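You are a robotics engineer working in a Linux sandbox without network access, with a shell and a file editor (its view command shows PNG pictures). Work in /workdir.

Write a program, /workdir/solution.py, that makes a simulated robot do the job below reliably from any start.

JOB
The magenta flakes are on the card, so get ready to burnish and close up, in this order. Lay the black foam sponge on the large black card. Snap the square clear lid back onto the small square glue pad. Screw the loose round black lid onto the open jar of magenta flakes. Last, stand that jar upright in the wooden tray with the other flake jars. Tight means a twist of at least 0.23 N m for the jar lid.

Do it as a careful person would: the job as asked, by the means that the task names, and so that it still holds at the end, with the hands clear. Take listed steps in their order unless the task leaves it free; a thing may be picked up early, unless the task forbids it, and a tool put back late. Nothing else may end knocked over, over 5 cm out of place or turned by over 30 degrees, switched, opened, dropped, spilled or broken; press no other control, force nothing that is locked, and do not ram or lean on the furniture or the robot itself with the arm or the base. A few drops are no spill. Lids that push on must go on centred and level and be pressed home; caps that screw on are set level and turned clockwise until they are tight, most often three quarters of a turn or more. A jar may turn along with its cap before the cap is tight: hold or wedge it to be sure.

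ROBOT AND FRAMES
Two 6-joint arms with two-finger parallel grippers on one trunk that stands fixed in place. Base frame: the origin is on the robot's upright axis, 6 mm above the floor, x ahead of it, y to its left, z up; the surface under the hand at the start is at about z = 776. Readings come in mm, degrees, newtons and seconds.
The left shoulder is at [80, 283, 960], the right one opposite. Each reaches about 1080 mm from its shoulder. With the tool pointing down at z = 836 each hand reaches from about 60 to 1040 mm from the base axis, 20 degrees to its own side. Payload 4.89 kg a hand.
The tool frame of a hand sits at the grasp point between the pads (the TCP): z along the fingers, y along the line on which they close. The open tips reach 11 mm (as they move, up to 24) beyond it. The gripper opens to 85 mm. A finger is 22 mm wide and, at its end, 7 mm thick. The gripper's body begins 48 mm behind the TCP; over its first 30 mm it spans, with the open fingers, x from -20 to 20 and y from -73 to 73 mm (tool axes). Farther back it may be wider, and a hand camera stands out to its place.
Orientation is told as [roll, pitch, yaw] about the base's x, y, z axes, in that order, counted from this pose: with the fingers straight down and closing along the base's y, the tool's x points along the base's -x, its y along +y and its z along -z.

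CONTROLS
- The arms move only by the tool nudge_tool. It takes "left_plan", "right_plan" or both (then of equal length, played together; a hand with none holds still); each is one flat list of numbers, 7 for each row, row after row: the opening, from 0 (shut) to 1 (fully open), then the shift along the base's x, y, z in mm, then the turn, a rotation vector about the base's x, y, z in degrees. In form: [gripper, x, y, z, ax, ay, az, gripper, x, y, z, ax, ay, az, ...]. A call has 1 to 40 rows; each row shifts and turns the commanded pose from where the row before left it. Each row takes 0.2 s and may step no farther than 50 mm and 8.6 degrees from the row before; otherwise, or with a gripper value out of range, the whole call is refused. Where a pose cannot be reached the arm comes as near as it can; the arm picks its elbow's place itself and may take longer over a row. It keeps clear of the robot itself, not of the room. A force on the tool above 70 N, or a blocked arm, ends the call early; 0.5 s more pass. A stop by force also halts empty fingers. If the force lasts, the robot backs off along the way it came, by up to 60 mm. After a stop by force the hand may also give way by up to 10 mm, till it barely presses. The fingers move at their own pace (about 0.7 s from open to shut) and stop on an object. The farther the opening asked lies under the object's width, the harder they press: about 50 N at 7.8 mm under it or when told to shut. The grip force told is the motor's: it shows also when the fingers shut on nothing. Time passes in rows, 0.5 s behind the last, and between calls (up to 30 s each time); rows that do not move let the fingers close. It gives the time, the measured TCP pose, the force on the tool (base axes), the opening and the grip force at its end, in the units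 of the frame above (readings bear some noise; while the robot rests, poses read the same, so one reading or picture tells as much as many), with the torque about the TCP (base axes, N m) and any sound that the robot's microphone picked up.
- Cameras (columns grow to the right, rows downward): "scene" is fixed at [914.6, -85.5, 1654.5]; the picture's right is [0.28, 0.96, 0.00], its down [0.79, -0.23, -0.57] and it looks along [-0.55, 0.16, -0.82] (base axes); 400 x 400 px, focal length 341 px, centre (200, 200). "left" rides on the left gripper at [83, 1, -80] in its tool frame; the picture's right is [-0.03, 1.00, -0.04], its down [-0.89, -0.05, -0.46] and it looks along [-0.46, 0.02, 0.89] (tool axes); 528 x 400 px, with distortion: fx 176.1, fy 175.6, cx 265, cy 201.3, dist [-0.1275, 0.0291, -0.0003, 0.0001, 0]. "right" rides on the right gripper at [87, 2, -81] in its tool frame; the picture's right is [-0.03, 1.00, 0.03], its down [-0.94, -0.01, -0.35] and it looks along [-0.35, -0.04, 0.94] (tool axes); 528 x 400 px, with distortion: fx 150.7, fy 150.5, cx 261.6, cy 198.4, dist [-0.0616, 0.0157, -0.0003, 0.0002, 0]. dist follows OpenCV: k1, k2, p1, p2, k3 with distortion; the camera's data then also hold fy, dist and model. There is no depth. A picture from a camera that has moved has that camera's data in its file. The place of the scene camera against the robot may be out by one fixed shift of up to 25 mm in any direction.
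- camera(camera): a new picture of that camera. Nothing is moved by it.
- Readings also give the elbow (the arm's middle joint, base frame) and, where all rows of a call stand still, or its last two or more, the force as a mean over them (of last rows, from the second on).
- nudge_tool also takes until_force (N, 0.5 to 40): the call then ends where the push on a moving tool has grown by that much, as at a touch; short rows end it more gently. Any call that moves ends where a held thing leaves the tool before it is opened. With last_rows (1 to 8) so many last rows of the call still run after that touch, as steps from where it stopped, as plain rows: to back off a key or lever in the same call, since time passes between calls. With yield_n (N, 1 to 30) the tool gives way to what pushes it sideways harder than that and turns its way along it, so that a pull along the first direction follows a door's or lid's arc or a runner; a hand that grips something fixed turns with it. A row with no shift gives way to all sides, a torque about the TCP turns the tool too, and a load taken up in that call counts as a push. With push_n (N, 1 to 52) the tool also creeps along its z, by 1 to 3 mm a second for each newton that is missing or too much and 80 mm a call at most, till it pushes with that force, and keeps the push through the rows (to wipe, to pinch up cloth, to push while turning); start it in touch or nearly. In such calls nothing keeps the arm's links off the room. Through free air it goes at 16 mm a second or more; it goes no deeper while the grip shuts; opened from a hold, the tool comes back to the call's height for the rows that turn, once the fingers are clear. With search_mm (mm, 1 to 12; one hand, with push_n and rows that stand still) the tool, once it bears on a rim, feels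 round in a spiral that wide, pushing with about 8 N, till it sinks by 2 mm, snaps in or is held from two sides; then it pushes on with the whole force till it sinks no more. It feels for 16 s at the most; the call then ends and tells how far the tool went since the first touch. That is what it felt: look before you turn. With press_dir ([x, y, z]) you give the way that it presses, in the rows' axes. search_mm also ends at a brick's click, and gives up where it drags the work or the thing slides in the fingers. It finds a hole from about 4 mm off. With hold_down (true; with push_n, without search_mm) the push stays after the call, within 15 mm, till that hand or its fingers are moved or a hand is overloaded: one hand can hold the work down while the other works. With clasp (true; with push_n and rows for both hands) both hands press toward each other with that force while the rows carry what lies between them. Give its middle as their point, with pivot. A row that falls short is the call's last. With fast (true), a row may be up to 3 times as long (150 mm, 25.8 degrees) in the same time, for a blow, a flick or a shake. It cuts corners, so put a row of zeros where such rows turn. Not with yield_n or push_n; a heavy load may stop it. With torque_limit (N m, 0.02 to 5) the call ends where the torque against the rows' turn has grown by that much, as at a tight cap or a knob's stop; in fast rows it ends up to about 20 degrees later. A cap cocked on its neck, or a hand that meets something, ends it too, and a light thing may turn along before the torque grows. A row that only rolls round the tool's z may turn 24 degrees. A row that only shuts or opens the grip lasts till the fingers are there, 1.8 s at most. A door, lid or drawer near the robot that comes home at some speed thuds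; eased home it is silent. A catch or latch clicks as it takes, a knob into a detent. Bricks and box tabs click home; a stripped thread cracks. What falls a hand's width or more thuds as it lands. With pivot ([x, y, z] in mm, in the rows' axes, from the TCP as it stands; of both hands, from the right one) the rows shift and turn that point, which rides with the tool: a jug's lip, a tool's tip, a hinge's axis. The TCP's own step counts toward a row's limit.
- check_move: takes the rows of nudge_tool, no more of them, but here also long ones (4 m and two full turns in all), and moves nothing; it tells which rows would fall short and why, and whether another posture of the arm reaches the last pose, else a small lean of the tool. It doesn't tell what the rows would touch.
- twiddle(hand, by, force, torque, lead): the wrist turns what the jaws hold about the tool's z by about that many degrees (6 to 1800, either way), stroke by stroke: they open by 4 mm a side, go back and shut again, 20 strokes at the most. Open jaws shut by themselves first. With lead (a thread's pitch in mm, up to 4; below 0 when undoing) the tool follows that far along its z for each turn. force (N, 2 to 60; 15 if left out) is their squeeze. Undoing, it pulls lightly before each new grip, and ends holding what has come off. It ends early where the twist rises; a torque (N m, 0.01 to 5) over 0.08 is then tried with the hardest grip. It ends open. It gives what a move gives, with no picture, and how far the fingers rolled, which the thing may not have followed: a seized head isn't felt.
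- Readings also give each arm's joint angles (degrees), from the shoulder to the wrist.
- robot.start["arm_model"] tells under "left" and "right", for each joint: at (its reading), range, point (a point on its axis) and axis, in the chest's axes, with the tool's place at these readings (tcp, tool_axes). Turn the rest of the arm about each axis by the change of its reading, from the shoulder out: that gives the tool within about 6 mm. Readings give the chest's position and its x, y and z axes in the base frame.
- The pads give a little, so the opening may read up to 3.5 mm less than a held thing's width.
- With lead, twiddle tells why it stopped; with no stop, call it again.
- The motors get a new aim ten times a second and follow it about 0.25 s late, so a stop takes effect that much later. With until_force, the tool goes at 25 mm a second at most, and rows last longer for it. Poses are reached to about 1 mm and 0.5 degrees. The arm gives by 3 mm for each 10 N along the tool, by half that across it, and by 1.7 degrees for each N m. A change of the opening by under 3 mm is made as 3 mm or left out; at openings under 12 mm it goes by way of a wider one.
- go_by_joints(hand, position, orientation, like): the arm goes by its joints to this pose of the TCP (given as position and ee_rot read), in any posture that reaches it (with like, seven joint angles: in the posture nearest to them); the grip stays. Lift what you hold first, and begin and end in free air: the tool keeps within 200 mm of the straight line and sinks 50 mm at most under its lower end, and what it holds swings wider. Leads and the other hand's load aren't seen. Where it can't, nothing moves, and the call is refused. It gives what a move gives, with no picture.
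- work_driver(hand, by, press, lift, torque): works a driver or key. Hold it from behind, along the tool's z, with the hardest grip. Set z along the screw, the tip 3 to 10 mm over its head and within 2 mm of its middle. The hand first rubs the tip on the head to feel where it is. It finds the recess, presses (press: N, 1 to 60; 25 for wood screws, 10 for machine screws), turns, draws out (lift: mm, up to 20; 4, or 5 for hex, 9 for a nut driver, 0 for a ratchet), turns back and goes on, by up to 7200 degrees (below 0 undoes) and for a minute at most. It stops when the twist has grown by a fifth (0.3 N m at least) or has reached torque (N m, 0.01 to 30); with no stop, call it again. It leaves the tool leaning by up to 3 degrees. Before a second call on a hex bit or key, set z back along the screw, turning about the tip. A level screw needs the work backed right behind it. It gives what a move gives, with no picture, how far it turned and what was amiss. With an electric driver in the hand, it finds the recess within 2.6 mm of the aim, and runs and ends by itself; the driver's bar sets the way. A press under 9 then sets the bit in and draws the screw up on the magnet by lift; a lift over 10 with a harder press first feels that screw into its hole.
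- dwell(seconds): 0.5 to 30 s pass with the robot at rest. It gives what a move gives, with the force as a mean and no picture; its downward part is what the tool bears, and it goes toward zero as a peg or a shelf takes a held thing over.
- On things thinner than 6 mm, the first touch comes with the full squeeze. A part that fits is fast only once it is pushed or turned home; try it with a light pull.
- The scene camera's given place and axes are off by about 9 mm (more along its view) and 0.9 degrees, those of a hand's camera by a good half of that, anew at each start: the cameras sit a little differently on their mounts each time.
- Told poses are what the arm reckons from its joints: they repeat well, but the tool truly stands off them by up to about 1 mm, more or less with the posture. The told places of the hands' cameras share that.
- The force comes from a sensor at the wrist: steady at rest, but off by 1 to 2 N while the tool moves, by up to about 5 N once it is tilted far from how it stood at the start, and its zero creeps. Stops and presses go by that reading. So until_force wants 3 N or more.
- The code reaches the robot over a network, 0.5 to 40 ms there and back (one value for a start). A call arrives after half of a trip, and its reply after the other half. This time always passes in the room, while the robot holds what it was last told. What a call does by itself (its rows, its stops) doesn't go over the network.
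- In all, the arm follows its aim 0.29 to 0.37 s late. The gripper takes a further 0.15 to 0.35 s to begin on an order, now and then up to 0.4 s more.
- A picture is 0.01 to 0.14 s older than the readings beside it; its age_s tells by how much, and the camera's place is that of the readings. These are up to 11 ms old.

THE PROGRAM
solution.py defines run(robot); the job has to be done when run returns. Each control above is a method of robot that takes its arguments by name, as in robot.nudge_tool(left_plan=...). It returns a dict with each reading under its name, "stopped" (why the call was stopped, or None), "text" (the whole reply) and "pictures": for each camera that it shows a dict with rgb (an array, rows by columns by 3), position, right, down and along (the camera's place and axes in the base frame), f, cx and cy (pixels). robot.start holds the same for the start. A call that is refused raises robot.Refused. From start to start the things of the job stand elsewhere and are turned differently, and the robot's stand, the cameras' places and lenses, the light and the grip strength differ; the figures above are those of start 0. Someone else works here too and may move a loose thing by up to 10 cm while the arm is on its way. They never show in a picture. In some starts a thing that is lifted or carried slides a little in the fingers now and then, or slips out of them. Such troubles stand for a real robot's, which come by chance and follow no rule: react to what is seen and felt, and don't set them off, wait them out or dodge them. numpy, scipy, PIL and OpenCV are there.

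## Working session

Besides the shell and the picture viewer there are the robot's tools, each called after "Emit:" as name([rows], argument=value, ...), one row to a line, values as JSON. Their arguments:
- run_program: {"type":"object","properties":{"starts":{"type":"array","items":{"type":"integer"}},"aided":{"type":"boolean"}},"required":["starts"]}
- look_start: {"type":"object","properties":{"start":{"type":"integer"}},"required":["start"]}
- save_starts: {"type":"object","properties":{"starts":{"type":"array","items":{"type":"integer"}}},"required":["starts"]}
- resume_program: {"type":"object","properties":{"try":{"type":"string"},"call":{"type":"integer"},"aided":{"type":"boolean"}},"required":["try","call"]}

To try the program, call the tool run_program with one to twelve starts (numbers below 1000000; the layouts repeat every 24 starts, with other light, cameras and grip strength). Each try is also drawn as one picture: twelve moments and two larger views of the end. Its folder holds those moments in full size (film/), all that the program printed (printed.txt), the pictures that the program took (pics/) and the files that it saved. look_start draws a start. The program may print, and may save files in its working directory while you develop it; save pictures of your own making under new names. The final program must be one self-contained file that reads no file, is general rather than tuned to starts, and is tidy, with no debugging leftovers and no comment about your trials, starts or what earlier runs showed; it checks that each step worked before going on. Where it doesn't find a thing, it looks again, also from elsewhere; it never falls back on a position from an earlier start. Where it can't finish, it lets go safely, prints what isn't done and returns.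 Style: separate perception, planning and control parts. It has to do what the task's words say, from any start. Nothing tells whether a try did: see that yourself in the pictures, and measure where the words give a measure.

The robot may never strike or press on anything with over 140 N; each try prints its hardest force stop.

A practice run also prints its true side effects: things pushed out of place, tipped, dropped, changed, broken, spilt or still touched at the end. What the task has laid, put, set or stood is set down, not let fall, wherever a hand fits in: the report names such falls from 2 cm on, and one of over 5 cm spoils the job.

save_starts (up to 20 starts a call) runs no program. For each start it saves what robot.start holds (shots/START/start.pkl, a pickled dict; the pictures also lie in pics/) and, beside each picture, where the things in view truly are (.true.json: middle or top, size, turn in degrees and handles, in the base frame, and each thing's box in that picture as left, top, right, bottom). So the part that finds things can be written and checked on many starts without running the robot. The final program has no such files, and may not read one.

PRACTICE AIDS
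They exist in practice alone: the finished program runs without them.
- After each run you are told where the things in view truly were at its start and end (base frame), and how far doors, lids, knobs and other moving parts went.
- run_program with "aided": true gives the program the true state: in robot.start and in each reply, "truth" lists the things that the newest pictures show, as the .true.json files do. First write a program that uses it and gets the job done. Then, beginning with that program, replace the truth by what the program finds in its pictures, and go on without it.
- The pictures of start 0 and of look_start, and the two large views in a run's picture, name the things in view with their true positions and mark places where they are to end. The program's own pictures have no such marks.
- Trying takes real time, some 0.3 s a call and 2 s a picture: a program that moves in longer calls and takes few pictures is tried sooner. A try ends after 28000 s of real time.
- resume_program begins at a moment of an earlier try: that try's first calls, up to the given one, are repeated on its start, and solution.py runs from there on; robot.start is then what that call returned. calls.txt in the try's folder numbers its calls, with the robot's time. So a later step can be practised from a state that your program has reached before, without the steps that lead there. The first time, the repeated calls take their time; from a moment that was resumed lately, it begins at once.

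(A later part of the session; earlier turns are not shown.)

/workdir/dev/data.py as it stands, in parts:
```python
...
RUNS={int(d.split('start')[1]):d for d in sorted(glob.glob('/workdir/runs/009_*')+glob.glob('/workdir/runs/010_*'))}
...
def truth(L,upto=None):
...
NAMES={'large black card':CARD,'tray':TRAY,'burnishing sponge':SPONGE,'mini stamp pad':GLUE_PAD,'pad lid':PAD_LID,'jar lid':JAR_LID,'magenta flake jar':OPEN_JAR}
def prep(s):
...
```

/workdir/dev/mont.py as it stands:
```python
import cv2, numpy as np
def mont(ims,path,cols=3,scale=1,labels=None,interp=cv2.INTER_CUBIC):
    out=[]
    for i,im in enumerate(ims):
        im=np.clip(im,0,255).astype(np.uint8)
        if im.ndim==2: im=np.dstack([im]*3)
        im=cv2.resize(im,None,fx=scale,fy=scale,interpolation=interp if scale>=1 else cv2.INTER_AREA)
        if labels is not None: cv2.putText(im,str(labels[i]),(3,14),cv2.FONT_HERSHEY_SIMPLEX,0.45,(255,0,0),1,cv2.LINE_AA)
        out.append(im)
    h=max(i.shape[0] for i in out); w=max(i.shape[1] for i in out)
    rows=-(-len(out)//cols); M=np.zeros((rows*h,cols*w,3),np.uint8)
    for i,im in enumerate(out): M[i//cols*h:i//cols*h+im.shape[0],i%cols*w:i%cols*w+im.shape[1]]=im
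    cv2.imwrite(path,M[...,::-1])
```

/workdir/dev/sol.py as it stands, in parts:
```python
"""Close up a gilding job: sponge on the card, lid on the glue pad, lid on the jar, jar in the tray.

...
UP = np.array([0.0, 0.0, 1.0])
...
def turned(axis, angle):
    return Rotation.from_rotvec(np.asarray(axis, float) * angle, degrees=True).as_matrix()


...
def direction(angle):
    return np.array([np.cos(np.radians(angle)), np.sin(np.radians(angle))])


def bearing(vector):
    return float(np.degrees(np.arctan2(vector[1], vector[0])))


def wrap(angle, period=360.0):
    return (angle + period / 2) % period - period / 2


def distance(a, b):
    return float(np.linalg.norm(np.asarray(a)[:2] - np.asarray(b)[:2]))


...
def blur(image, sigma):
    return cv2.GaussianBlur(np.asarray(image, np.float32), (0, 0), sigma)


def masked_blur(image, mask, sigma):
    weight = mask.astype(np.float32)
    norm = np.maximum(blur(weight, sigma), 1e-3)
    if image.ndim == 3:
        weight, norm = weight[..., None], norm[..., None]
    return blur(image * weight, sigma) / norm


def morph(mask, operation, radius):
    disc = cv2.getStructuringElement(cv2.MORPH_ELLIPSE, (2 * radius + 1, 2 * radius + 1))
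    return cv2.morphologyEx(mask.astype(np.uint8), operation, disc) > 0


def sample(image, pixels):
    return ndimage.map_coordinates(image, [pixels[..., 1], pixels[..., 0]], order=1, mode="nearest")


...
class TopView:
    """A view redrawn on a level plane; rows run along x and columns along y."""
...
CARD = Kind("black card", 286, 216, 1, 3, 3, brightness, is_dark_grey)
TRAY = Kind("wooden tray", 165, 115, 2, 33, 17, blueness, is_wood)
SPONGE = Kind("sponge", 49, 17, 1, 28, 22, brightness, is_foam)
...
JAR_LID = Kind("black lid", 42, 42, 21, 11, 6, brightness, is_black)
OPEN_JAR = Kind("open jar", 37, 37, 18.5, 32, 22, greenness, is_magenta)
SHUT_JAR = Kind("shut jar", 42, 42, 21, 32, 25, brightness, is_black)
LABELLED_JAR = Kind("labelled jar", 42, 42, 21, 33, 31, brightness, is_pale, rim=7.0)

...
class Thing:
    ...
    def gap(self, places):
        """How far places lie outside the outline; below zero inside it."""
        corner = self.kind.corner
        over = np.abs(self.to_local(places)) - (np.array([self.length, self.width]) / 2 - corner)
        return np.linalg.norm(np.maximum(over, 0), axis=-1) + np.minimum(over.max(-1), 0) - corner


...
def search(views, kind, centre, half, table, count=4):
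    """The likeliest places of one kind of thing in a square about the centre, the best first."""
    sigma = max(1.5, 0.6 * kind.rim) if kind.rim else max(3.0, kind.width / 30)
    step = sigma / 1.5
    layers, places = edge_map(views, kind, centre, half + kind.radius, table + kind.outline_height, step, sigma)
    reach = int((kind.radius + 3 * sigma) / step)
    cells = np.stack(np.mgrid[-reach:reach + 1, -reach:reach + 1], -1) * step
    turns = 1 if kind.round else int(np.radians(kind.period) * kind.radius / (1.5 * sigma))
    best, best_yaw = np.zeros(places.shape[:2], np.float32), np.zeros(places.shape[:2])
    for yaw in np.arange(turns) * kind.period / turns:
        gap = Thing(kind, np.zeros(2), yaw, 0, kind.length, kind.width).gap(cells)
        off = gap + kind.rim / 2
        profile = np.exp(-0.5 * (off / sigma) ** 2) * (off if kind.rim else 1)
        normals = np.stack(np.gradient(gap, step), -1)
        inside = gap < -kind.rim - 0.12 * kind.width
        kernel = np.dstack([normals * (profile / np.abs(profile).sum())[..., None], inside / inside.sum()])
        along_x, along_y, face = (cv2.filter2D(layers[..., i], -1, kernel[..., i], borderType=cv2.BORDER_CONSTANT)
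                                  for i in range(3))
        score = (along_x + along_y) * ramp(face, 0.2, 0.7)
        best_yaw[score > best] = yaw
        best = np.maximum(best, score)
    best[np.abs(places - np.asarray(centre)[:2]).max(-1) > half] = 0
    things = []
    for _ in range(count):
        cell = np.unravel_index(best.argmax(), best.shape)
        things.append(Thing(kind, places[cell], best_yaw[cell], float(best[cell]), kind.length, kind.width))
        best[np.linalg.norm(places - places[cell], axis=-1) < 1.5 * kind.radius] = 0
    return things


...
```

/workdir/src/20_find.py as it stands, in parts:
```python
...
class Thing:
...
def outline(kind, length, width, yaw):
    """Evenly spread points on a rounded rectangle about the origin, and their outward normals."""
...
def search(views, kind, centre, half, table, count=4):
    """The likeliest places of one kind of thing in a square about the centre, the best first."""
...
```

```bash
cd /workdir; cat >> src/20_find.py <<'E'


def fit(views, thing, table):
    """Lay a thing's outline exactly on its edges. The score becomes the share of it that has a clear edge."""
    kind = thing.kind
    sigma = 0.9 if kind.width < 50 else 1.5
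    step, half = sigma / 2, kind.radius + 20
    tops = [TopView(view, thing.place, half, table + kind.outline_height, step) for view in views]
    shades = [kind.shade(top.rgb / top.view.white) for top in tops]

    def responses(state, images, reach):
        points, normals = outline(kind, *state[3:], state[2])
        points = points + state[:2] - tops[0].origin
        def at(image, offset):
            return sample(image, ((points + offset * normals) / step)[:, ::-1])
        if kind.rim:
            middle, aside = -kind.rim / 2, kind.rim / 2 + reach
            return np.array([(at(image, middle + aside) + at(image, middle - aside)) / 2 - at(image, middle)
                             for image in images])
        return np.array([at(image, reach) - at(image, -reach) for image in images])

    def sized(numbers):
        width = numbers[4] if kind.length > kind.width else numbers[3]
        return np.array([*numbers[:2], np.degrees(numbers[2] / kind.radius), numbers[3], width])

    def cost(numbers, images, reach):
        strain = np.hypot(numbers[3] / kind.length - 1, (numbers[4] - kind.width) / kind.length)
        return 2 * strain ** 2 - np.tanh(responses(sized(numbers), images, reach) / (4 * kind.contrast)).mean()

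    numbers = np.array([*thing.place, np.radians(thing.yaw) * kind.radius, kind.length, kind.width])
    for reach in (2.5 * sigma, 1.3 * sigma):
        images = [masked_blur(shade, top.valid, 0.6 * reach / step) for shade, top in zip(shades, tops)]
        simplex = numbers + np.vstack([np.zeros(5), reach * np.eye(5)])
        numbers = optimize.minimize(cost, numbers, (images, reach), "Nelder-Mead",
                                    options={"initial_simplex": simplex, "xatol": 0.02, "fatol": 1e-4}).x
    state = sized(numbers)
    edges = responses(state, images, reach).mean(0)
    share = np.mean(edges > max(0.4 * kind.contrast, 0.3 * np.median(edges)))
    return Thing(kind, state[:2], wrap(state[2], kind.period), float(share), *state[3:])
E
cat > dev/t_g.py <<'E'
from data import *
import sys
R={n:[] for n in NAMES}
for s in sorted(RUNS):
    L,z=prep(s)
    for n,k in NAMES.items():
        I=[i for i,e in enumerate(L) if e['tag']==(n+' top' if n not in('tray','burnishing sponge') else n)]
        if not I: continue
        out=[]
        for J in [[i] for i in I[:2]]+([I] if n=='pad lid' else []):
            T=truth(L,J[0])[n]; V=[L[i]['view'] for i in J]
            ty=T.get('yaw',0)
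            if 'corners' in T:
                c=np.array(T['corners']); ty=bearing(max((c[1]-c[0],c[2]-c[1]),key=np.linalg.norm))
            t=time.time(); F=search(V,k,T['centre'],110,z); g=[f for f in F if distance(f.place,T['centre'])<12]; o=[f for f in F if distance(f.place,T['centre'])>=12]
            if not g: out.append('MISS'); continue
            f=fit(V,g[0],z); f2=fit(V,o[0],z)
            out.append('%.2f %.2f (%.2f %.2f) d%5.1f %5.1f y%5.1f s%.1f %.1f'%(g[0].score,f.score,o[0].score,f2.score,*(f.place-T['centre'][:2]),0 if k.round else wrap(f.yaw-ty,k.period),f.length,f.width))
        R[n].append('%2d '%s+' | '.join(out))
for n in R: print(n); print('\n'.join(R[n]))
E
cd dev; time python t_g.py
```

```text
large black card

tray
 0 0.85 0.98 (0.00 0.17) d  1.3   0.0 y -0.8 s160.6 109.4 | 0.78 0.99 (0.00 0.01) d -0.0   2.6 y -0.3 s161.0 111.4
 2 0.82 1.00 (0.12 0.19) d  1.4   0.7 y  0.1 s160.6 109.1 | 0.80 0.95 (0.24 0.46) d  0.3   1.8 y  0.3 s161.7 110.1
 3 MISS | 0.64 0.96 (0.00 0.00) d  1.4   1.2 y  0.1 s158.2 109.6
 4 0.93 1.00 (0.00 0.00) d  1.3  -0.8 y -0.5 s160.4 109.0 | 0.84 1.00 (0.00 0.00) d  1.8   0.5 y -0.5 s163.8 109.8
 5 0.80 1.00 (0.00 0.00) d -1.5   0.1 y  0.3 s159.8 108.5 | 0.78 1.00 (0.00 0.03) d -0.7  -0.4 y  0.4 s159.7 110.2
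 7 0.85 0.98 (0.02 0.39) d  1.5  -0.6 y  0.3 s159.6 109.7 | 0.79 0.99 (0.00 0.02) d  1.0   1.2 y  0.7 s160.3 110.1
 8 0.90 1.00 (0.00 0.02) d  0.0   0.6 y  0.2 s159.0 109.7 | 0.85 1.00 (0.00 0.23) d -1.7   1.2 y  0.0 s162.6 109.5
10 0.84 0.96 (0.00 0.03) d  0.4  -1.0 y  0.3 s159.6 108.3 | 0.83 1.00 (0.00 0.00) d -0.4   0.1 y  0.1 s159.3 109.7
13 0.93 1.00 (0.00 0.23) d -0.3   0.2 y  0.2 s160.7 111.3 | 0.87 1.00 (0.00 0.18) d -1.5   1.4 y -0.3 s162.6 111.8
14 0.91 1.00 (0.00 0.21) d -0.6   1.0 y  0.2 s160.7 111.3 | 0.86 1.00 (0.00 0.01) d -1.3   1.5 y -0.1 s162.1 111.2
16 0.75 1.00 (0.03 0.14) d  0.6   0.1 y -0.0 s159.3 108.7 | 0.80 0.98 (0.00 0.01) d  0.8   2.4 y -0.0 s163.8 108.7
17 0.91 1.00 (0.00 0.16) d -0.8   0.7 y  0.1 s159.8 110.9 | 0.85 1.00 (0.00 0.11) d -0.4   0.7 y -0.3 s160.0 110.3
burnishing sponge
 0 0.83 0.88 (0.14 0.87) d -3.0   5.5 y -0.2 s50.6 16.8 | 0.82 0.73 (0.06 0.39) d -8.6  -4.5 y -0.7 s47.6 10.9
 2 0.85 0.87 (0.12 0.87) d -2.4   4.2 y  0.2 s50.8 17.3 | 0.81 0.75 (0.08 0.40) d -7.8  -5.4 y -0.5 s47.7 10.9
 3 0.84 0.88 (0.10 0.87) d -3.1   5.3 y  0.9 s49.8 16.6 | 0.82 0.84 (0.05 0.47) d -9.6  -4.7 y  0.6 s46.9 11.0
 4 0.82 0.88 (0.23 0.40) d -3.3   5.1 y  0.8 s49.9 16.8 | 0.83 0.88 (0.15 0.43) d -9.4  -5.8 y  0.4 s47.2 11.4
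 5 0.86 0.86 (0.08 0.87) d -3.1   5.0 y  0.2 s50.5 17.6 | 0.82 0.78 (0.09 0.53) d-10.8  -6.2 y -0.1 s47.0 10.2
 7 0.84 0.88 (0.11 0.87) d -3.4   4.9 y -0.8 s49.5 16.5 | 0.84 0.92 (0.05 0.39) d -8.5  -4.6 y -0.6 s47.2 10.3
 8 0.81 0.81 (0.14 0.75) d -6.3   7.2 y  2.3 s49.7 23.4 | 0.47 0.46 (0.00 0.46) d -5.1   4.3 y 20.5 s49.4 18.9
10 0.84 0.88 (0.23 0.75) d -2.7   4.2 y  0.4 s50.1 16.9 | 0.82 0.93 (0.03 0.40) d -8.7  -5.6 y  0.0 s47.4 10.5
13 0.84 0.88 (0.14 0.87) d -2.7   4.1 y -0.1 s50.7 16.8 | 0.81 0.86 (0.06 0.42) d -8.8  -5.3 y -0.1 s47.5 10.7
14 0.84 0.88 (0.29 0.66) d -3.6   5.0 y -0.1 s49.7 16.5 | 0.81 0.76 (0.14 0.54) d -9.4  -4.7 y -0.5 s47.1 10.8
16 0.84 0.88 (0.10 0.87) d -3.6   5.3 y -0.2 s48.0 16.2 | 0.84 0.89 (0.06 0.41) d -8.7  -5.1 y -0.0 s47.1 10.4
17 0.85 0.88 (0.15 0.33) d -3.0   4.6 y  1.0 s50.5 16.9 | 0.81 0.84 (0.27 0.88) d-10.0  -4.7 y  0.2 s46.6 10.6
mini stamp pad
 0 0.90 1.00 (0.14 0.27) d -0.1   0.2 y  0.2 s33.8 33.8 | 0.88 1.00 (0.14 0.26) d -0.5   0.1 y  0.1 s33.8 33.8
 2 0.90 1.00 (0.15 0.28) d -0.3  -0.1 y  0.2 s33.7 33.7 | 0.89 1.00 (0.17 0.48) d -0.5  -0.1 y  0.2 s33.7 33.7
 3 0.90 1.00 (0.19 0.26) d  0.3  -0.3 y  0.2 s33.8 33.8 | 0.89 1.00 (0.14 0.27) d  0.5  -0.4 y  0.3 s33.8 33.8
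 4 0.87 1.00 (0.21 0.24) d -0.5  -0.3 y  0.3 s33.7 33.7 | 0.87 1.00 (0.21 0.24) d -0.1  -0.7 y -0.2 s33.7 33.7
 5 0.87 1.00 (0.22 0.42) d -0.5   0.6 y  0.3 s33.8 33.8 | 0.62 0.75 (0.18 0.27) d  0.8  -0.7 y  0.3 s33.4 33.4
 7 0.89 1.00 (0.16 0.26) d -0.2   0.7 y  0.5 s33.5 33.5 | 0.87 1.00 (0.15 0.25) d -0.2   0.7 y  0.5 s33.5 33.5
 8 0.86 1.00 (0.14 0.28) d -0.3  -0.5 y -0.3 s33.6 33.6 | 0.87 1.00 (0.13 0.27) d -0.0  -0.7 y -0.3 s33.6 33.6
10 0.87 1.00 (0.26 0.22) d -0.6  -0.3 y  0.1 s33.6 33.6 | 0.89 1.00 (0.21 0.26) d -0.1  -0.0 y -0.0 s33.6 33.6
13 0.88 1.00 (0.18 0.47) d -0.7  -0.3 y  0.6 s33.9 33.9 | 0.85 1.00 (0.28 0.49) d  0.8  -0.5 y  0.6 s33.8 33.8
14 0.89 1.00 (0.18 0.00) d -0.1   0.4 y -0.2 s33.9 33.9 | 0.87 1.00 (0.19 0.03) d -0.5   1.6 y -0.2 s33.8 33.8
16 0.69 0.95 (0.15 0.00) d -0.2   0.3 y -0.4 s33.5 33.5 | 0.72 0.98 (0.15 0.28) d -0.2   0.1 y  0.2 s33.7 33.7
17 0.86 1.00 (0.19 0.21) d  1.0   0.2 y  0.5 s33.5 33.5 | 0.84 1.00 (0.14 0.26) d  0.6   0.7 y  0.5 s33.6 33.6
pad lid
 0 0.43 0.70 (0.59 0.91) d -1.3   4.1 y  1.1 s34.5 34.5 | 0.37 0.29 (0.53 0.75) d -2.2   7.3 y  1.0 s32.4 32.4 | 0.38 0.48 (0.53 0.66) d -1.3   4.7 y  0.2 s34.3 34.3
 2 0.73 1.00 (0.38 0.31) d  0.3  -0.8 y -0.1 s34.6 34.6 | 0.85 1.00 (0.38 0.29) d  0.5  -0.1 y  0.0 s34.5 34.5 | 0.79 1.00 (0.35 0.28) d  0.4  -0.4 y -0.0 s34.6 34.6
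 3 0.43 0.46 (0.31 0.21) d  0.8   6.1 y  1.0 s32.3 32.3 | 0.79 1.00 (0.37 0.38) d  0.0   0.1 y  0.4 s34.5 34.5 | MISS
 4 0.51 1.00 (0.27 0.29) d  0.0  -0.6 y  0.8 s34.3 34.3 | 0.85 1.00 (0.34 0.27) d  0.4  -0.5 y  0.3 s34.4 34.4 | 0.65 1.00 (0.25 0.27) d  0.3  -0.5 y  0.5 s34.4 34.4
 5 0.34 0.88 (0.30 0.28) d -1.2  -0.3 y  0.3 s34.5 34.5 | 0.84 1.00 (0.35 0.34) d -0.3   1.1 y -0.1 s34.6 34.6 | 0.54 1.00 (0.31 0.29) d -0.6   0.8 y  0.1 s34.8 34.8
 7 0.41 0.64 (0.57 0.70) d  3.3  -1.7 y -1.4 s34.1 34.1 | 0.57 0.99 (0.38 0.29) d -0.2   0.1 y -0.0 s34.4 34.4 | MISS
 8 0.46 0.94 (0.36 0.30) d -0.5  -0.2 y -0.3 s34.2 34.2 | 0.84 1.00 (0.38 0.27) d -0.4   0.0 y -0.4 s34.3 34.3 | 0.65 1.00 (0.37 0.28) d -0.4  -0.1 y -0.4 s34.3 34.3
10 MISS | 0.85 1.00 (0.36 0.27) d -0.6   0.0 y  0.2 s34.4 34.4 | 0.52 1.00 (0.66 0.58) d -0.7   0.0 y  0.0 s34.2 34.2
13 0.79 0.96 (0.31 0.28) d -0.8   0.7 y  0.2 s34.6 34.6 | 0.90 1.00 (0.33 0.27) d  0.2  -0.2 y  0.1 s34.5 34.5 | 0.79 1.00 (0.30 0.28) d -0.3   0.2 y  0.0 s34.5 34.5
14 0.58 0.98 (0.29 0.29) d -0.1   0.4 y -0.1 s34.6 34.6 | 0.83 1.00 (0.49 0.73) d -0.1   1.1 y -0.3 s34.7 34.7 | 0.70 1.00 (0.49 0.74) d -0.2   0.8 y -0.1 s34.7 34.7
16 MISS | 0.61 0.89 (0.64 0.77) d -0.0   0.7 y  0.0 s34.3 34.3 | 0.40 0.95 (0.64 0.75) d  0.0   0.7 y -0.1 s34.3 34.3
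17 0.71 1.00 (0.39 0.62) d  0.8  -0.5 y -0.2 s34.1 34.1 | 0.85 1.00 (0.31 0.26) d  0.2  -0.0 y  0.2 s34.4 34.4 | 0.78 1.00 (0.36 0.62) d  0.5  -0.2 y  0.1 s34.3 34.3
jar lid
 0 0.96 0.95 (0.00 0.00) d  1.8   0.9 y  0.0 s42.1 42.1 | 0.97 0.94 (0.00 0.00) d  0.8   0.8 y  0.0 s42.1 42.1
 2 0.96 0.96 (0.36 0.54) d  0.1  -0.2 y  0.0 s42.0 42.0 | 0.96 1.00 (0.00 0.00) d -0.4  -0.1 y  0.0 s42.1 42.1
 3 0.96 0.96 (0.08 0.51) d -0.0   0.0 y  0.0 s41.5 41.5 | 0.97 0.97 (0.09 0.49) d -0.1   0.2 y  0.0 s41.4 41.4
 4 0.96 0.98 (0.00 0.34) d  0.4   0.8 y  0.0 s41.9 41.9 | 0.97 0.99 (0.07 0.56) d -0.2   0.0 y  0.0 s41.7 41.7
 5 0.96 0.94 (0.00 0.00) d -1.8   0.5 y  0.0 s41.9 41.9 | 0.95 0.91 (0.00 0.00) d -0.8   0.1 y  0.0 s41.8 41.8
 7 0.95 0.85 (0.00 0.00) d  0.4   0.0 y  0.0 s42.1 42.1 | 0.96 0.98 (0.00 0.00) d  0.7  -0.1 y  0.0 s41.7 41.7
 8 0.96 0.97 (0.30 0.59) d -0.0   0.3 y  0.0 s41.6 41.6 | 0.97 0.99 (0.00 0.00) d -0.7   0.3 y  0.0 s41.5 41.5
10 0.96 0.93 (0.00 0.00) d  0.6  -0.1 y  0.0 s41.9 41.9 | 0.97 0.97 (0.00 0.00) d  0.4   0.5 y  0.0 s41.6 41.6
13 0.96 0.96 (0.39 0.59) d -0.7   0.2 y  0.0 s42.6 42.6 | 0.96 0.96 (0.00 0.00) d -1.3   0.5 y  0.0 s42.4 42.4
14 0.96 0.91 (0.00 0.00) d -0.1   0.6 y  0.0 s42.0 42.0 | 0.97 0.94 (0.00 0.00) d -0.3   0.6 y  0.0 s41.7 41.7
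16 0.95 0.83 (0.00 0.00) d -0.2  -0.2 y  0.0 s41.6 41.6 | 0.96 0.92 (0.00 0.00) d -0.2  -0.5 y  0.0 s41.4 41.4
17 0.97 1.00 (0.36 0.59) d  0.6   0.5 y  0.0 s41.7 41.7 | 0.97 1.00 (0.00 0.00) d  0.2   0.3 y  0.0 s41.5 41.5
magenta flake jar
 0 0.96 0.96 (0.24 0.28) d  0.5   1.2 y  0.0 s35.4 35.4 | 0.96 0.97 (0.22 0.26) d  0.2   1.1 y  0.0 s35.4 35.4
 2 0.97 1.00 (0.00 0.16) d -0.1   0.4 y  0.0 s35.7 35.7 | 0.97 0.98 (0.00 0.00) d  0.1  -0.2 y  0.0 s35.6 35.6
 3 0.97 0.96 (0.00 0.15) d  0.2   0.4 y  0.0 s35.1 35.1 | 0.97 0.96 (0.00 0.00) d  0.1   0.4 y  0.0 s34.8 34.8
 4 0.97 1.00 (0.06 0.22) d  0.9   0.3 y  0.0 s36.0 36.0 | 0.97 1.00 (0.07 0.24) d  0.5  -0.3 y  0.0 s35.5 35.5
 5 0.95 0.99 (0.04 0.45) d -0.4   0.4 y  0.0 s35.0 35.0 | 0.95 0.99 (0.05 0.30) d -0.6  -0.3 y  0.0 s35.0 35.0
 7 0.97 1.00 (0.00 0.00) d  0.5  -0.5 y  0.0 s35.4 35.4 | 0.97 1.00 (0.00 0.00) d  0.4  -0.6 y  0.0 s35.2 35.2
 8 0.97 0.98 (0.19 0.40) d -0.1   0.6 y  0.0 s34.9 34.9 | 0.96 1.00 (0.22 0.57) d -0.5   0.3 y  0.0 s35.2 35.2
10 0.95 0.99 (0.06 0.25) d  1.1   0.3 y  0.0 s35.5 35.5 | 0.95 0.96 (0.04 0.26) d  0.9   0.6 y  0.0 s35.1 35.1
13 0.97 0.97 (0.33 0.23) d -0.2   0.9 y  0.0 s35.8 35.8 | 0.97 0.96 (0.45 0.22) d -0.2   0.8 y  0.0 s35.6 35.6
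14 0.97 1.00 (0.39 0.27) d -0.1   0.5 y  0.0 s35.1 35.1 | 0.97 1.00 (0.41 0.38) d  0.2   0.3 y  0.0 s35.3 35.3
16 0.95 1.00 (0.18 0.22) d  0.7   0.1 y  0.0 s35.1 35.1 | 0.94 0.98 (0.15 0.22) d  0.6  -0.1 y  0.0 s34.7 34.7
17 0.97 0.97 (0.00 0.17) d -0.5  -0.1 y  0.0 s35.1 35.1 | 0.97 0.96 (0.00 0.00) d -0.3  -0.4 y  0.0 s35.4 35.4
real	1m16.018s
user	1m15.479s
sys	0m0.618s
```

```bash
cd /workdir/dev; cat > t_l.py <<'E'
from data import *
ims=[];lab=[]
for s in [0,3,7,10,16,5]:
    L,z=prep(s)
    for i,e in enumerate(L):
        if e['tag']=='pad lid top':
            T=truth(L,i); t=TopView(e['view'],T['pad lid']['centre'],37,z+10,0.33,80)
            c=t.rgb/e['view'].white; l=np.log(c+.06)
            g=l.mean(-1); ch=blur(l[...,2]-l[...,0],3)
            ims+=[t.rgb,128+900*(g-np.median(g)),128+2500*(ch-np.median(ch))]; lab+=[s,'%.2f'%np.median(c),'']
mont(ims,'../dbg/a.png',cols=6,labels=lab)
E
python t_l.py
```

```text
(no output)
```

View /workdir/dbg/a.png

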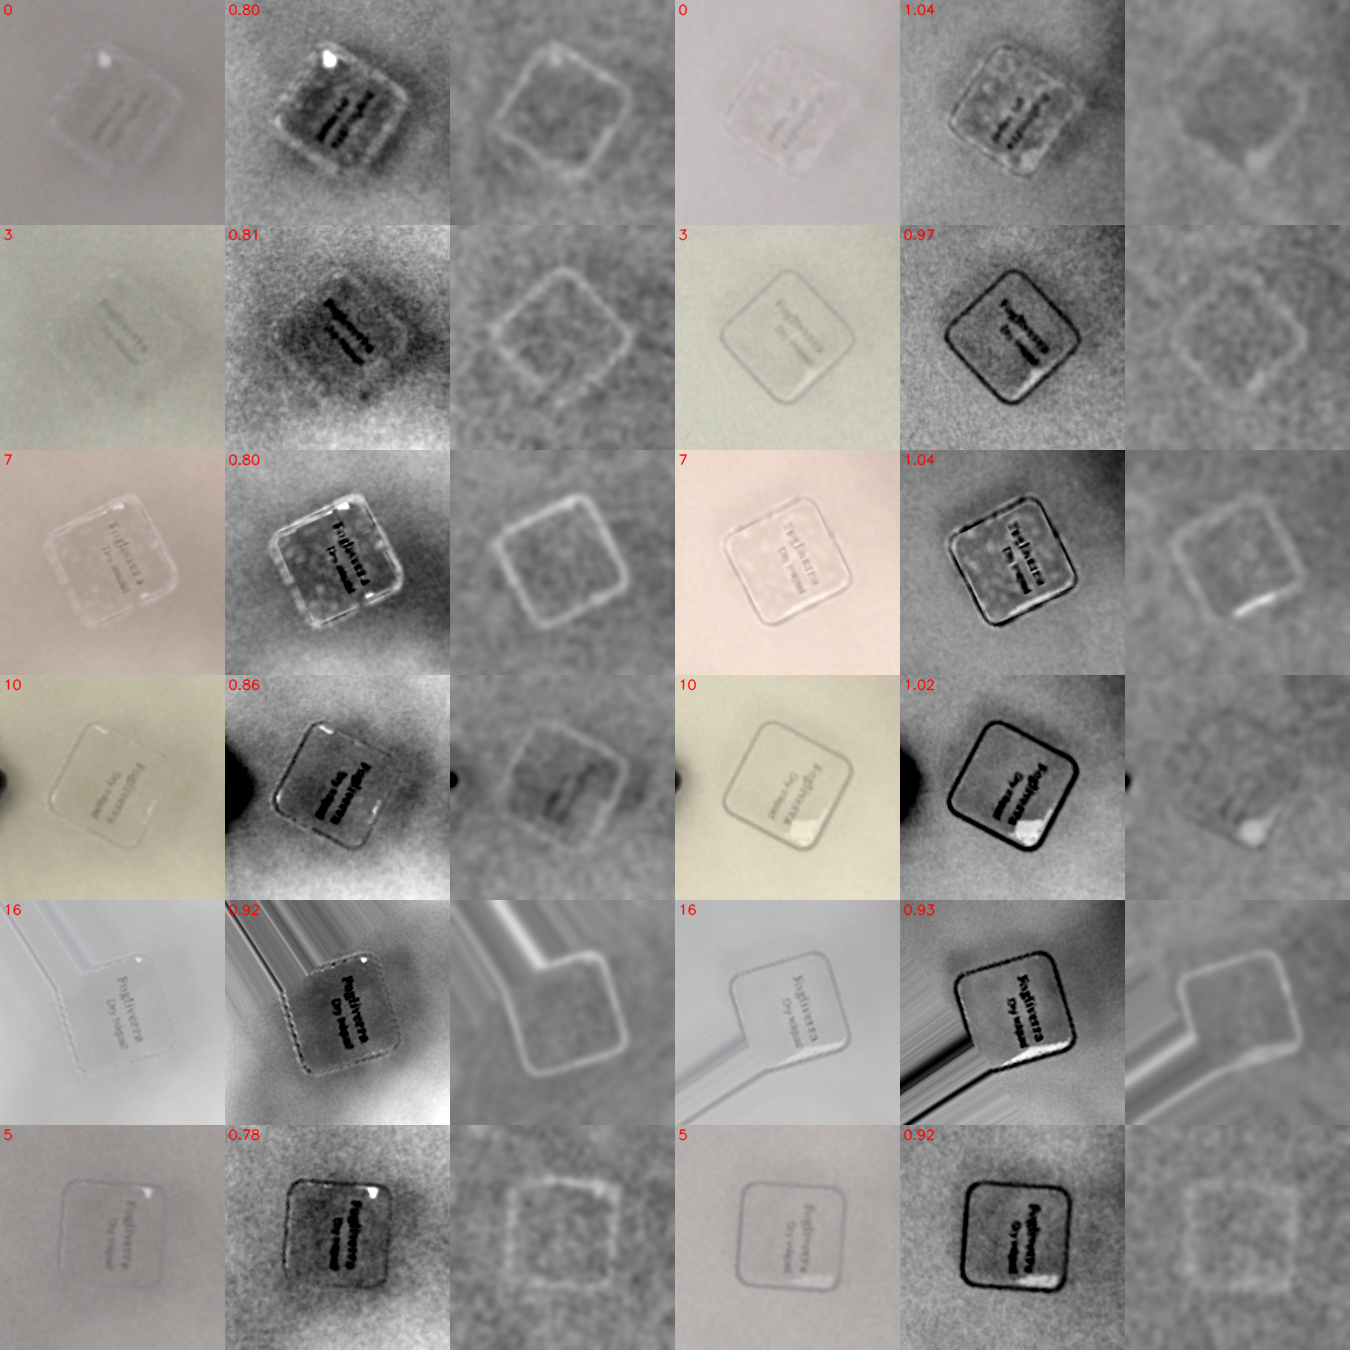

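```bash
cd /workdir; cat > src/20_find.py <<'E'


# ======================================================================================
# Perception: colours, measured against the pale table
# ======================================================================================

def ramp(value, no, yes):
    return np.clip((value - no) / (yes - no), 0, 1)


def white_level(views, z):
    """The colour that the table has for one camera."""
    tops = [TopView(view, view.position, 250, z, step=5, slant=50) for view in views]
    colours = np.concatenate([top.rgb[top.valid] for top in tops])
    level = colours.min(1)
    return np.median(colours[level > 0.8 * np.percentile(level, 93)], axis=0)


def brightness(colour):
    return np.log(colour.max(-1) + 0.06)


def greyness(colour):
    return np.log(colour.mean(-1) + 0.06)


def greenness(colour):
    return np.log(colour[..., 1] + 0.15)


def blueness(colour):
    return np.log(colour[..., 2] + 0.1)


def warmth(colour):
    return 2 * np.log((colour[..., 0] + 0.06) / (colour[..., 2] + 0.06))


def is_black(colour):
    return ramp(colour.max(-1), 0.3, 0.15)


def is_dark_grey(colour):
    return ramp(colour.max(-1), 0.62, 0.5) * ramp(np.ptp(colour, axis=-1), 0.2, 0.1)


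def is_foam(colour):
    return ramp(colour.max(-1), 0.4, 0.28) * ramp(colour.min(-1) / (colour.max(-1) + 0.02), 0.45, 0.7)


def is_pale(colour):
    return ramp(colour.min(-1), 0.35, 0.5) * ramp(colour.min(-1) / (colour.max(-1) + 1e-3), 0.65, 0.8)


def is_magenta(colour):
    return ramp((np.minimum(colour[..., 0], colour[..., 2]) + 0.05) / (colour[..., 1] + 0.05), 1.2, 1.8)


def is_wood(colour):
    return ramp((colour[..., :2].min(-1) + 0.05) / (colour[..., 2] + 0.05), 1.05, 1.2)


def is_lit(colour):
    return ramp(colour.max(-1), 0.1, 0.2)


# ======================================================================================
# Perception: finding things by their outlines
# ======================================================================================

@dataclass(frozen=True)
class Kind:
    """How a thing looks from above: a rounded rectangle, dark in its shades, with `face` true inside.

    With a rim only a band of that width is dark. The rim of a clear thing may be dark or bright.
    """
    name: str
    length: float
    width: float
    corner: float
    height: float
    outline_height: float
    shades: tuple
    face: object
    rim: float = 0.0
    clear: bool = False

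    @property
    def contrast(self):
        return 0.015 if self.clear else 0.25

    @property
    def period(self):
        return 180.0 if self.length > self.width else 90.0

    @property
    def round(self):
        return 2 * self.corner >= self.length

    @property
    def radius(self):
        return float(np.hypot(self.length / 2 - self.corner, self.width / 2 - self.corner) + self.corner)


CARD = Kind("black card", 286, 216, 1, 3, 3, (brightness,), is_dark_grey)
TRAY = Kind("wooden tray", 161, 110, 2, 19, 15, (blueness,), is_wood)
SPONGE = Kind("sponge", 49, 17, 1, 28, 24, (brightness,), is_foam)
GLUE_PAD = Kind("glue pad", 34, 34, 4, 19, 8, (brightness,), is_pale, rim=3.0)
PAD_LID = Kind("clear lid", 34.5, 34.5, 4, 13, 10, (greyness, warmth), is_lit, rim=1.0, clear=True)
JAR_LID = Kind("black lid", 42, 42, 21, 11, 6, (brightness,), is_black)
OPEN_JAR = Kind("open jar", 36, 36, 18, 32, 22, (greenness,), is_magenta)
SHUT_JAR = Kind("shut jar", 42, 42, 21, 32, 25, (brightness,), is_black)
LABELLED_JAR = Kind("labelled jar", 42, 42, 21, 33, 31, (brightness,), is_pale, rim=7.0)


@dataclass(frozen=True)
class Thing:
    kind: Kind
    place: np.ndarray
    yaw: float = 0.0
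    scale: float = 1.0
    score: float = 0.0

    @property
    def size(self):
        return self.scale * np.array([self.kind.length, self.kind.width])

    def gap(self, places):
        """How far places lie outside the outline; below zero inside it."""
        corner = self.scale * self.kind.corner
        local = (np.asarray(places)[..., :2] - self.place) @ turned(UP, self.yaw)[:2, :2]
        over = np.abs(local) - (self.size / 2 - corner)
        return np.linalg.norm(np.maximum(over, 0), axis=-1) + np.minimum(over.max(-1), 0) - corner


def outline(kind):
    """Evenly spread points on a kind's outline about the origin, and their outward normals."""
    spacing = (kind.length + kind.width) / 60
    points, normals = [], []
    for side in range(4):
        out, forward = direction(90 * side), direction(90 * side + 90)
        across, along = np.roll([kind.length / 2 - kind.corner, kind.width / 2 - kind.corner], side)
        for shift in np.linspace(-along, along, int(2 * along / spacing), endpoint=False):
            normals.append(out)
            points.append(out * across + forward * shift)
        for angle in np.linspace(0, 90, int(np.pi / 2 * kind.corner / spacing), endpoint=False):
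            normals.append(direction(90 * side + angle))
            points.append(out * across + forward * along)
    return np.array(points) + kind.corner * np.array(normals), np.array(normals)


def blend(views, centre, half, z, step, feature, trim=0):
    """A feature of the colours on a level plane, each cell taken from the views most nearly above it."""
    total, weights = 0.0, 1e-12
    for view in views:
        top = TopView(view, centre, half, z, step, slant=55)
        aside = np.linalg.norm(top.points[..., :2] - view.position[:2], axis=-1) / (view.position[2] - z)
        weight = (morph(top.valid, cv2.MORPH_ERODE, trim) * np.exp(-6 * aside ** 2))[..., None]
        total = total + weight * np.atleast_3d(feature(top.rgb / view.white))
        weights = weights + weight
    return np.asarray(total / weights, np.float32), top.points[..., :2]


def peaks(scores, places, apart, count):
    """The cells of the highest scores that lie so far apart."""
    scores = scores.copy()
    for _ in range(count):
        cell = np.unravel_index(scores.argmax(), scores.shape)
        if scores[cell] <= 0:
            return
        yield cell
        scores[np.linalg.norm(places - places[cell], axis=-1) < apart] = 0


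def _match(views, kind, shade, centre, half, table):
    """How well edge directions and face agree with a kind at each yaw and place."""
    sigma = max(1.2, 0.55 * kind.rim) if kind.rim else max(3.0, kind.width / 30)
    step = sigma / 1.2

    def edges_and_face(colour):
        slope = np.stack(np.gradient(blur(shade(colour), sigma / step), step), -1)
        slope /= np.sqrt((slope ** 2).sum(-1, keepdims=True) + (0.2 * kind.contrast / sigma) ** 2)
        return np.dstack([slope, kind.face(colour)])

    layers, places = blend(views, centre, half + kind.radius + 3 * sigma, table + kind.outline_height, step,
                           edges_and_face, trim=2)
    reach = int((kind.radius + 3 * sigma) / step)
    cells = np.stack(np.mgrid[-reach:reach + 1, -reach:reach + 1], -1) * step
    turns = 1 if kind.round else int(np.radians(kind.period) * kind.radius / (1.5 * sigma))
    yaws, scores = np.arange(turns) * kind.period / turns, []
    for yaw in yaws:
        off = Thing(kind, np.zeros(2), yaw).gap(cells) + kind.rim / 2
        profile = np.exp(-0.5 * (off / sigma) ** 2) * (off if kind.rim else 1)
        normals = np.stack(np.gradient(off, step), -1)
        inside = off < -kind.rim / 2 - 0.12 * kind.width
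        kernel = np.dstack([normals * (profile / np.abs(profile).sum())[..., None], inside / inside.sum()])
        along_x, along_y, face = (cv2.filter2D(layers[..., i], -1, kernel[..., i], borderType=cv2.BORDER_CONSTANT)
                                  for i in range(3))
        scores.append((along_x + along_y) * ramp(face, 0.2, 0.7))
    return np.array(scores), yaws, places


def search(views, kind, centre, half, table, count=4):
    """The likeliest places of one kind of thing in a square about the centre, the best first."""
    if kind.clear:
        matches = [_match([view], kind, shade, centre, half, table) for view in views for shade in kind.shades]
        scores = np.sqrt(np.mean([match[0] ** 2 for match in matches], axis=0))
        _, yaws, places = matches[0]
    else:
        scores, yaws, places = _match(views, kind, kind.shades[0], centre, half, table)
    best = scores.max(0) * (np.abs(places - np.asarray(centre)[:2]).max(-1) <= half)
    return [Thing(kind, places[cell], yaws[scores[:, cell[0], cell[1]].argmax()], score=float(best[cell]))
            for cell in peaks(best, places, 1.5 * kind.radius, count)]


def faint_spots(views, centre, half, table, count=4):
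    """Places where the bare table shows faint fine detail, as a clear thing with print on it does."""
    step = 2.0

    def detail(colour):
        bare = morph(is_pale(blur(colour, 1)) > 0.7, cv2.MORPH_ERODE, 4)
        grey = greyness(colour)
        band = np.clip(blur(grey, 0.8) - 2 * blur(grey, 2) + blur(grey, 2.7), -0.015, 0.015)
        return np.dstack([band * bare, bare])

    layers, places = blend(views, centre, half, table + PAD_LID.height, step, detail, trim=6)
    energy = blur(layers[..., 0] ** 2, 9 / step)
    around = masked_blur(np.abs(layers[..., 0]), layers[..., 1] > 0.5, 50 / step) + 3e-4
    scores = np.sqrt(energy) / around * (blur(layers[..., 1], 12 / step) > 0.75)
    return [Thing(PAD_LID, places[cell], score=float(scores[cell])) for cell in peaks(scores, places, 50, count)]


def fit(views, thing, table):
    """Lay a thing's outline exactly on its edges. The score becomes the share of it that has an edge."""
    kind = thing.kind
    sigma = 0.9 if kind.width < 50 else 1.5
    step = sigma / 2
    tops = [TopView(view, thing.place, 1.1 * kind.radius + 15, table + kind.outline_height, step) for view in views]
    shades = [(shade(top.rgb / top.view.white), top.valid) for top in tops for shade in kind.shades]
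    points, normals = outline(kind)

    def edges(state, images, reach):
        turn = turned(UP, np.degrees(state[2] / kind.radius))[:2, :2]
        ring = state[:2] - tops[0].origin + state[3] / kind.radius * points @ turn.T
        taps = [(reach, 0.5), (-kind.rim / 2, -1), (-kind.rim - reach, 0.5)] if kind.rim else [(reach, 1), (-reach, -1)]
        return np.array([sum(gain * sample(image, ((ring + offset * normals @ turn.T) / step)[:, ::-1])
                             for offset, gain in taps) for image in images]) / kind.contrast

    def cost(state, images, reach):
        strengths = np.tanh(edges(state, images, reach) / 3).mean(1)
        return 2 * (state[3] / kind.radius - 1) ** 2 - np.sqrt(np.mean(strengths ** 2))

    state = np.array([*thing.place, np.radians(thing.yaw) * kind.radius, thing.scale * kind.radius])
    for reach in (2.2 * sigma, 1.3 * sigma):
        images = [masked_blur(shade, valid, 0.6 * reach / step) for shade, valid in shades]
        options = {"initial_simplex": state + 0.5 * reach * np.eye(5, 4), "xatol": 0.02, "fatol": 1e-4}
        state = optimize.minimize(cost, state, (images, reach), "Nelder-Mead", options=options).x
    found = np.tanh(edges(state, images, reach) / 3)
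    joined = found.mean(1) @ found / (np.abs(found.mean(1)).sum() + 1e-9)
    share = np.mean(ndimage.uniform_filter1d(joined, 5, mode="wrap") > max(0.06, 0.3 * np.median(joined)))
    return Thing(kind, state[:2], wrap(np.degrees(state[2] / kind.radius), kind.period),
                 state[3] / kind.radius, float(share))
E
cat > dev/t_h.py <<'E'
from data import *
k=PAD_LID;n='pad lid'
for s in sorted(RUNS):
    L,z=prep(s); T=truth(L,9)
    V=[e['view'] for e in L if e['tag']=='survey' and e['cam']!='scene']
    t=time.time(); F=faint_spots(V,(500,0),520,z); dt=time.time()-t
    print('%2d %.1fs '%(s,dt)+' | '.join('%s%.2f %s'%('*' if distance(f.place,T[n]['centre'])<20 else ' ',f.score,(f.place-T[n]['centre'][:2]).round()) for f in F[:3]))
    I=[i for i,e in enumerate(L) if e['tag']==n+' top']; out=[]
    for J in [[i] for i in I]+[I]:
        TT=truth(L,J[0]); T=TT[n]; V=[L[i]['view'] for i in J]
        F=[f for f in search(V,k,T['centre'],110,z) if distance(f.place,TT['mini stamp pad']['centre'])>40]; g=[f for f in F if distance(f.place,T['centre'])<12]; o=[f for f in F if distance(f.place,T['centre'])>=12]
        if not g: out.append('MISS'); continue
        f=fit(V,g[0],z); f2=fit(V,o[0],z)
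        out.append('%.2f %.2f (%.2f %.2f) d%5.1f %5.1f y%5.1f s%.3f'%(g[0].score,f.score,o[0].score,f2.score,*(f.place-T['centre'][:2]),wrap(f.yaw-T['yaw'],k.period),f.scale))
    print('      ',' | '.join(out))
E
cd dev; time python t_h.py
```

```text
 0 0.5s  3.90 [-66.  99.] |  3.01 [ 356. -239.] |  2.82 [-44. 249.]
       0.68 0.89 (0.29 0.79) d -0.8   0.1 y -0.6 s1.007 | 0.39 0.79 (0.26 0.69) d -2.4   0.0 y -2.9 s0.994 | 0.54 0.91 (0.26 0.71) d -0.7   0.3 y -0.5 s1.005
 2 0.4s *3.89 [ 6. -6.] |  2.42 [ 12. 262.] |  2.35 [-44. 830.]
       0.76 1.00 (0.27 0.49) d  0.2  -0.8 y  0.1 s1.005 | 0.77 1.00 (0.27 0.39) d  0.4  -0.2 y -0.1 s1.002 | 0.77 1.00 (0.24 0.32) d  0.3  -0.5 y -0.1 s1.004
 3 0.4s  3.05 [-17. 179.] | *3.02 [-5. -9.] |  2.14 [-115.  755.]
       0.64 0.99 (0.32 0.76) d -0.3  -0.3 y  0.9 s1.013 | 0.70 1.00 (0.34 0.56) d -0.0   0.1 y  0.4 s0.999 | 0.67 1.00 (0.28 0.55) d -0.1   0.0 y  0.4 s1.001
 4 0.4s *4.55 [7. 8.] |  2.90 [ 125. -272.] |  2.66 [-151.  232.]
       0.67 1.00 (0.28 0.51) d -0.0  -0.5 y  0.5 s0.997 | 0.67 1.00 (0.29 0.67) d  0.4  -0.5 y  0.3 s0.997 | 0.64 1.00 (0.29 0.68) d  0.2  -0.5 y  0.4 s0.998
 5 0.4s *3.14 [-1. 10.] |  2.55 [-131.  142.] |  2.41 [-111.  420.]
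       0.60 0.96 (0.28 0.73) d -1.3  -0.3 y -0.0 s1.002 | 0.73 1.00 (0.26 0.69) d -0.3   1.1 y  0.2 s1.003 | 0.60 1.00 (0.24 0.64) d -0.3   1.1 y  0.1 s1.003
 7 0.4s  3.54 [ 64. -68.] | *3.44 [2. 4.] |  3.24 [ 380. -226.]
       0.83 1.00 (0.26 0.50) d -0.5  -0.0 y -1.7 s0.994 | 0.65 1.00 (0.26 0.29) d -0.2   0.1 y  0.1 s0.994 | 0.74 1.00 (0.23 0.30) d -0.3   0.1 y -0.4 s0.995
 8 0.4s  4.83 [-35. 110.] | *4.69 [ 5. -2.] |  3.27 [ 15. 274.]
       0.74 1.00 (0.24 0.32) d -0.6  -0.1 y -0.3 s0.995 | 0.82 1.00 (0.26 0.37) d -0.5  -0.0 y -0.7 s0.995 | 0.78 1.00 (0.23 0.38) d -0.5  -0.1 y -0.4 s0.995
10 0.4s  3.07 [ -2. -70.] | *3.04 [  4. -10.] |  3.02 [-10. 660.]
       0.48 0.96 (0.30 0.62) d -0.8  -0.1 y -0.1 s0.990 | 0.62 1.00 (0.30 0.68) d -0.6   0.0 y  0.2 s0.995 | 0.56 1.00 (0.27 0.49) d -0.7  -0.0 y  0.1 s0.993
13 0.4s *4.93 [-6. -9.] |  3.80 [-106.  173.] |  3.35 [-26. 257.]
       0.80 1.00 (0.23 0.29) d -0.8   0.7 y  0.2 s1.005 | 0.78 1.00 (0.22 0.30) d  0.2  -0.2 y  0.1 s1.002 | 0.73 1.00 (0.23 0.28) d -0.4   0.3 y  0.2 s0.999
14 0.4s  4.35 [-100.  -79.] | *4.32 [ 0. 11.] |  3.65 [ 362. -255.]
       0.69 1.00 (0.24 0.63) d -0.1   0.4 y -0.1 s1.005 | 0.76 1.00 (0.26 0.54) d -0.2   1.1 y -0.5 s1.005 | 0.71 1.00 (0.24 0.76) d -0.1   0.8 y -0.2 s1.004
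16 0.4s *4.40 [5. 7.] |  2.70 [ 153. -235.] |  2.63 [ 273. -227.]
       0.49 0.88 (0.23 0.29) d  0.4   0.7 y -0.4 s1.004 | 0.64 0.92 (0.22 0.28) d  0.0   0.7 y -0.5 s0.999 | 0.55 0.98 (0.17 0.26) d  0.1   0.7 y -0.4 s1.001
17 0.4s *4.46 [  3. -12.] |  4.42 [-87. 122.] |  3.29 [  3. 268.]
       0.81 1.00 (0.30 0.76) d  0.7  -0.5 y  0.2 s0.992 | 0.77 1.00 (0.30 0.75) d  0.2  -0.1 y -0.0 s0.998 | 0.79 1.00 (0.28 0.74) d  0.5  -0.3 y  0.1 s0.996
real	0m36.828s
user	0m36.743s
sys	0m0.344s
```

```bash
cd /workdir/dev; cat > t_i.py <<'E'
from data import *
ims=[];lab=[]
for s in [0,3,5,7,8,10,13,17]:
    L,z=prep(s); T=truth(L,9)
    V=[e['view'] for e in L if e['tag']=='survey' and e['cam']!='scene']
    def detail(colour):
        grey = greyness(colour)
        bare = morph((is_pale(blur(colour, 0.7)) > 0.7)&(grey-blur(grey,4)>-0.2), cv2.MORPH_ERODE, 5)
        band = blur(grey, 0.8) - masked_blur(grey,bare, 2.5); band-=masked_blur(band,bare,4)
        return np.dstack([band * bare, bare])
    l,p=blend(V,(450,-100),420,z+13,2.0,detail,6)
    ims.append((100+28*l[...,1]+4000*l[...,0])[70:-90]); lab.append(s)
mont(ims,'../dbg/a.png',cols=3,labels=lab,scale=1.4)
E
python t_i.py
```

```text
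(no output)
```

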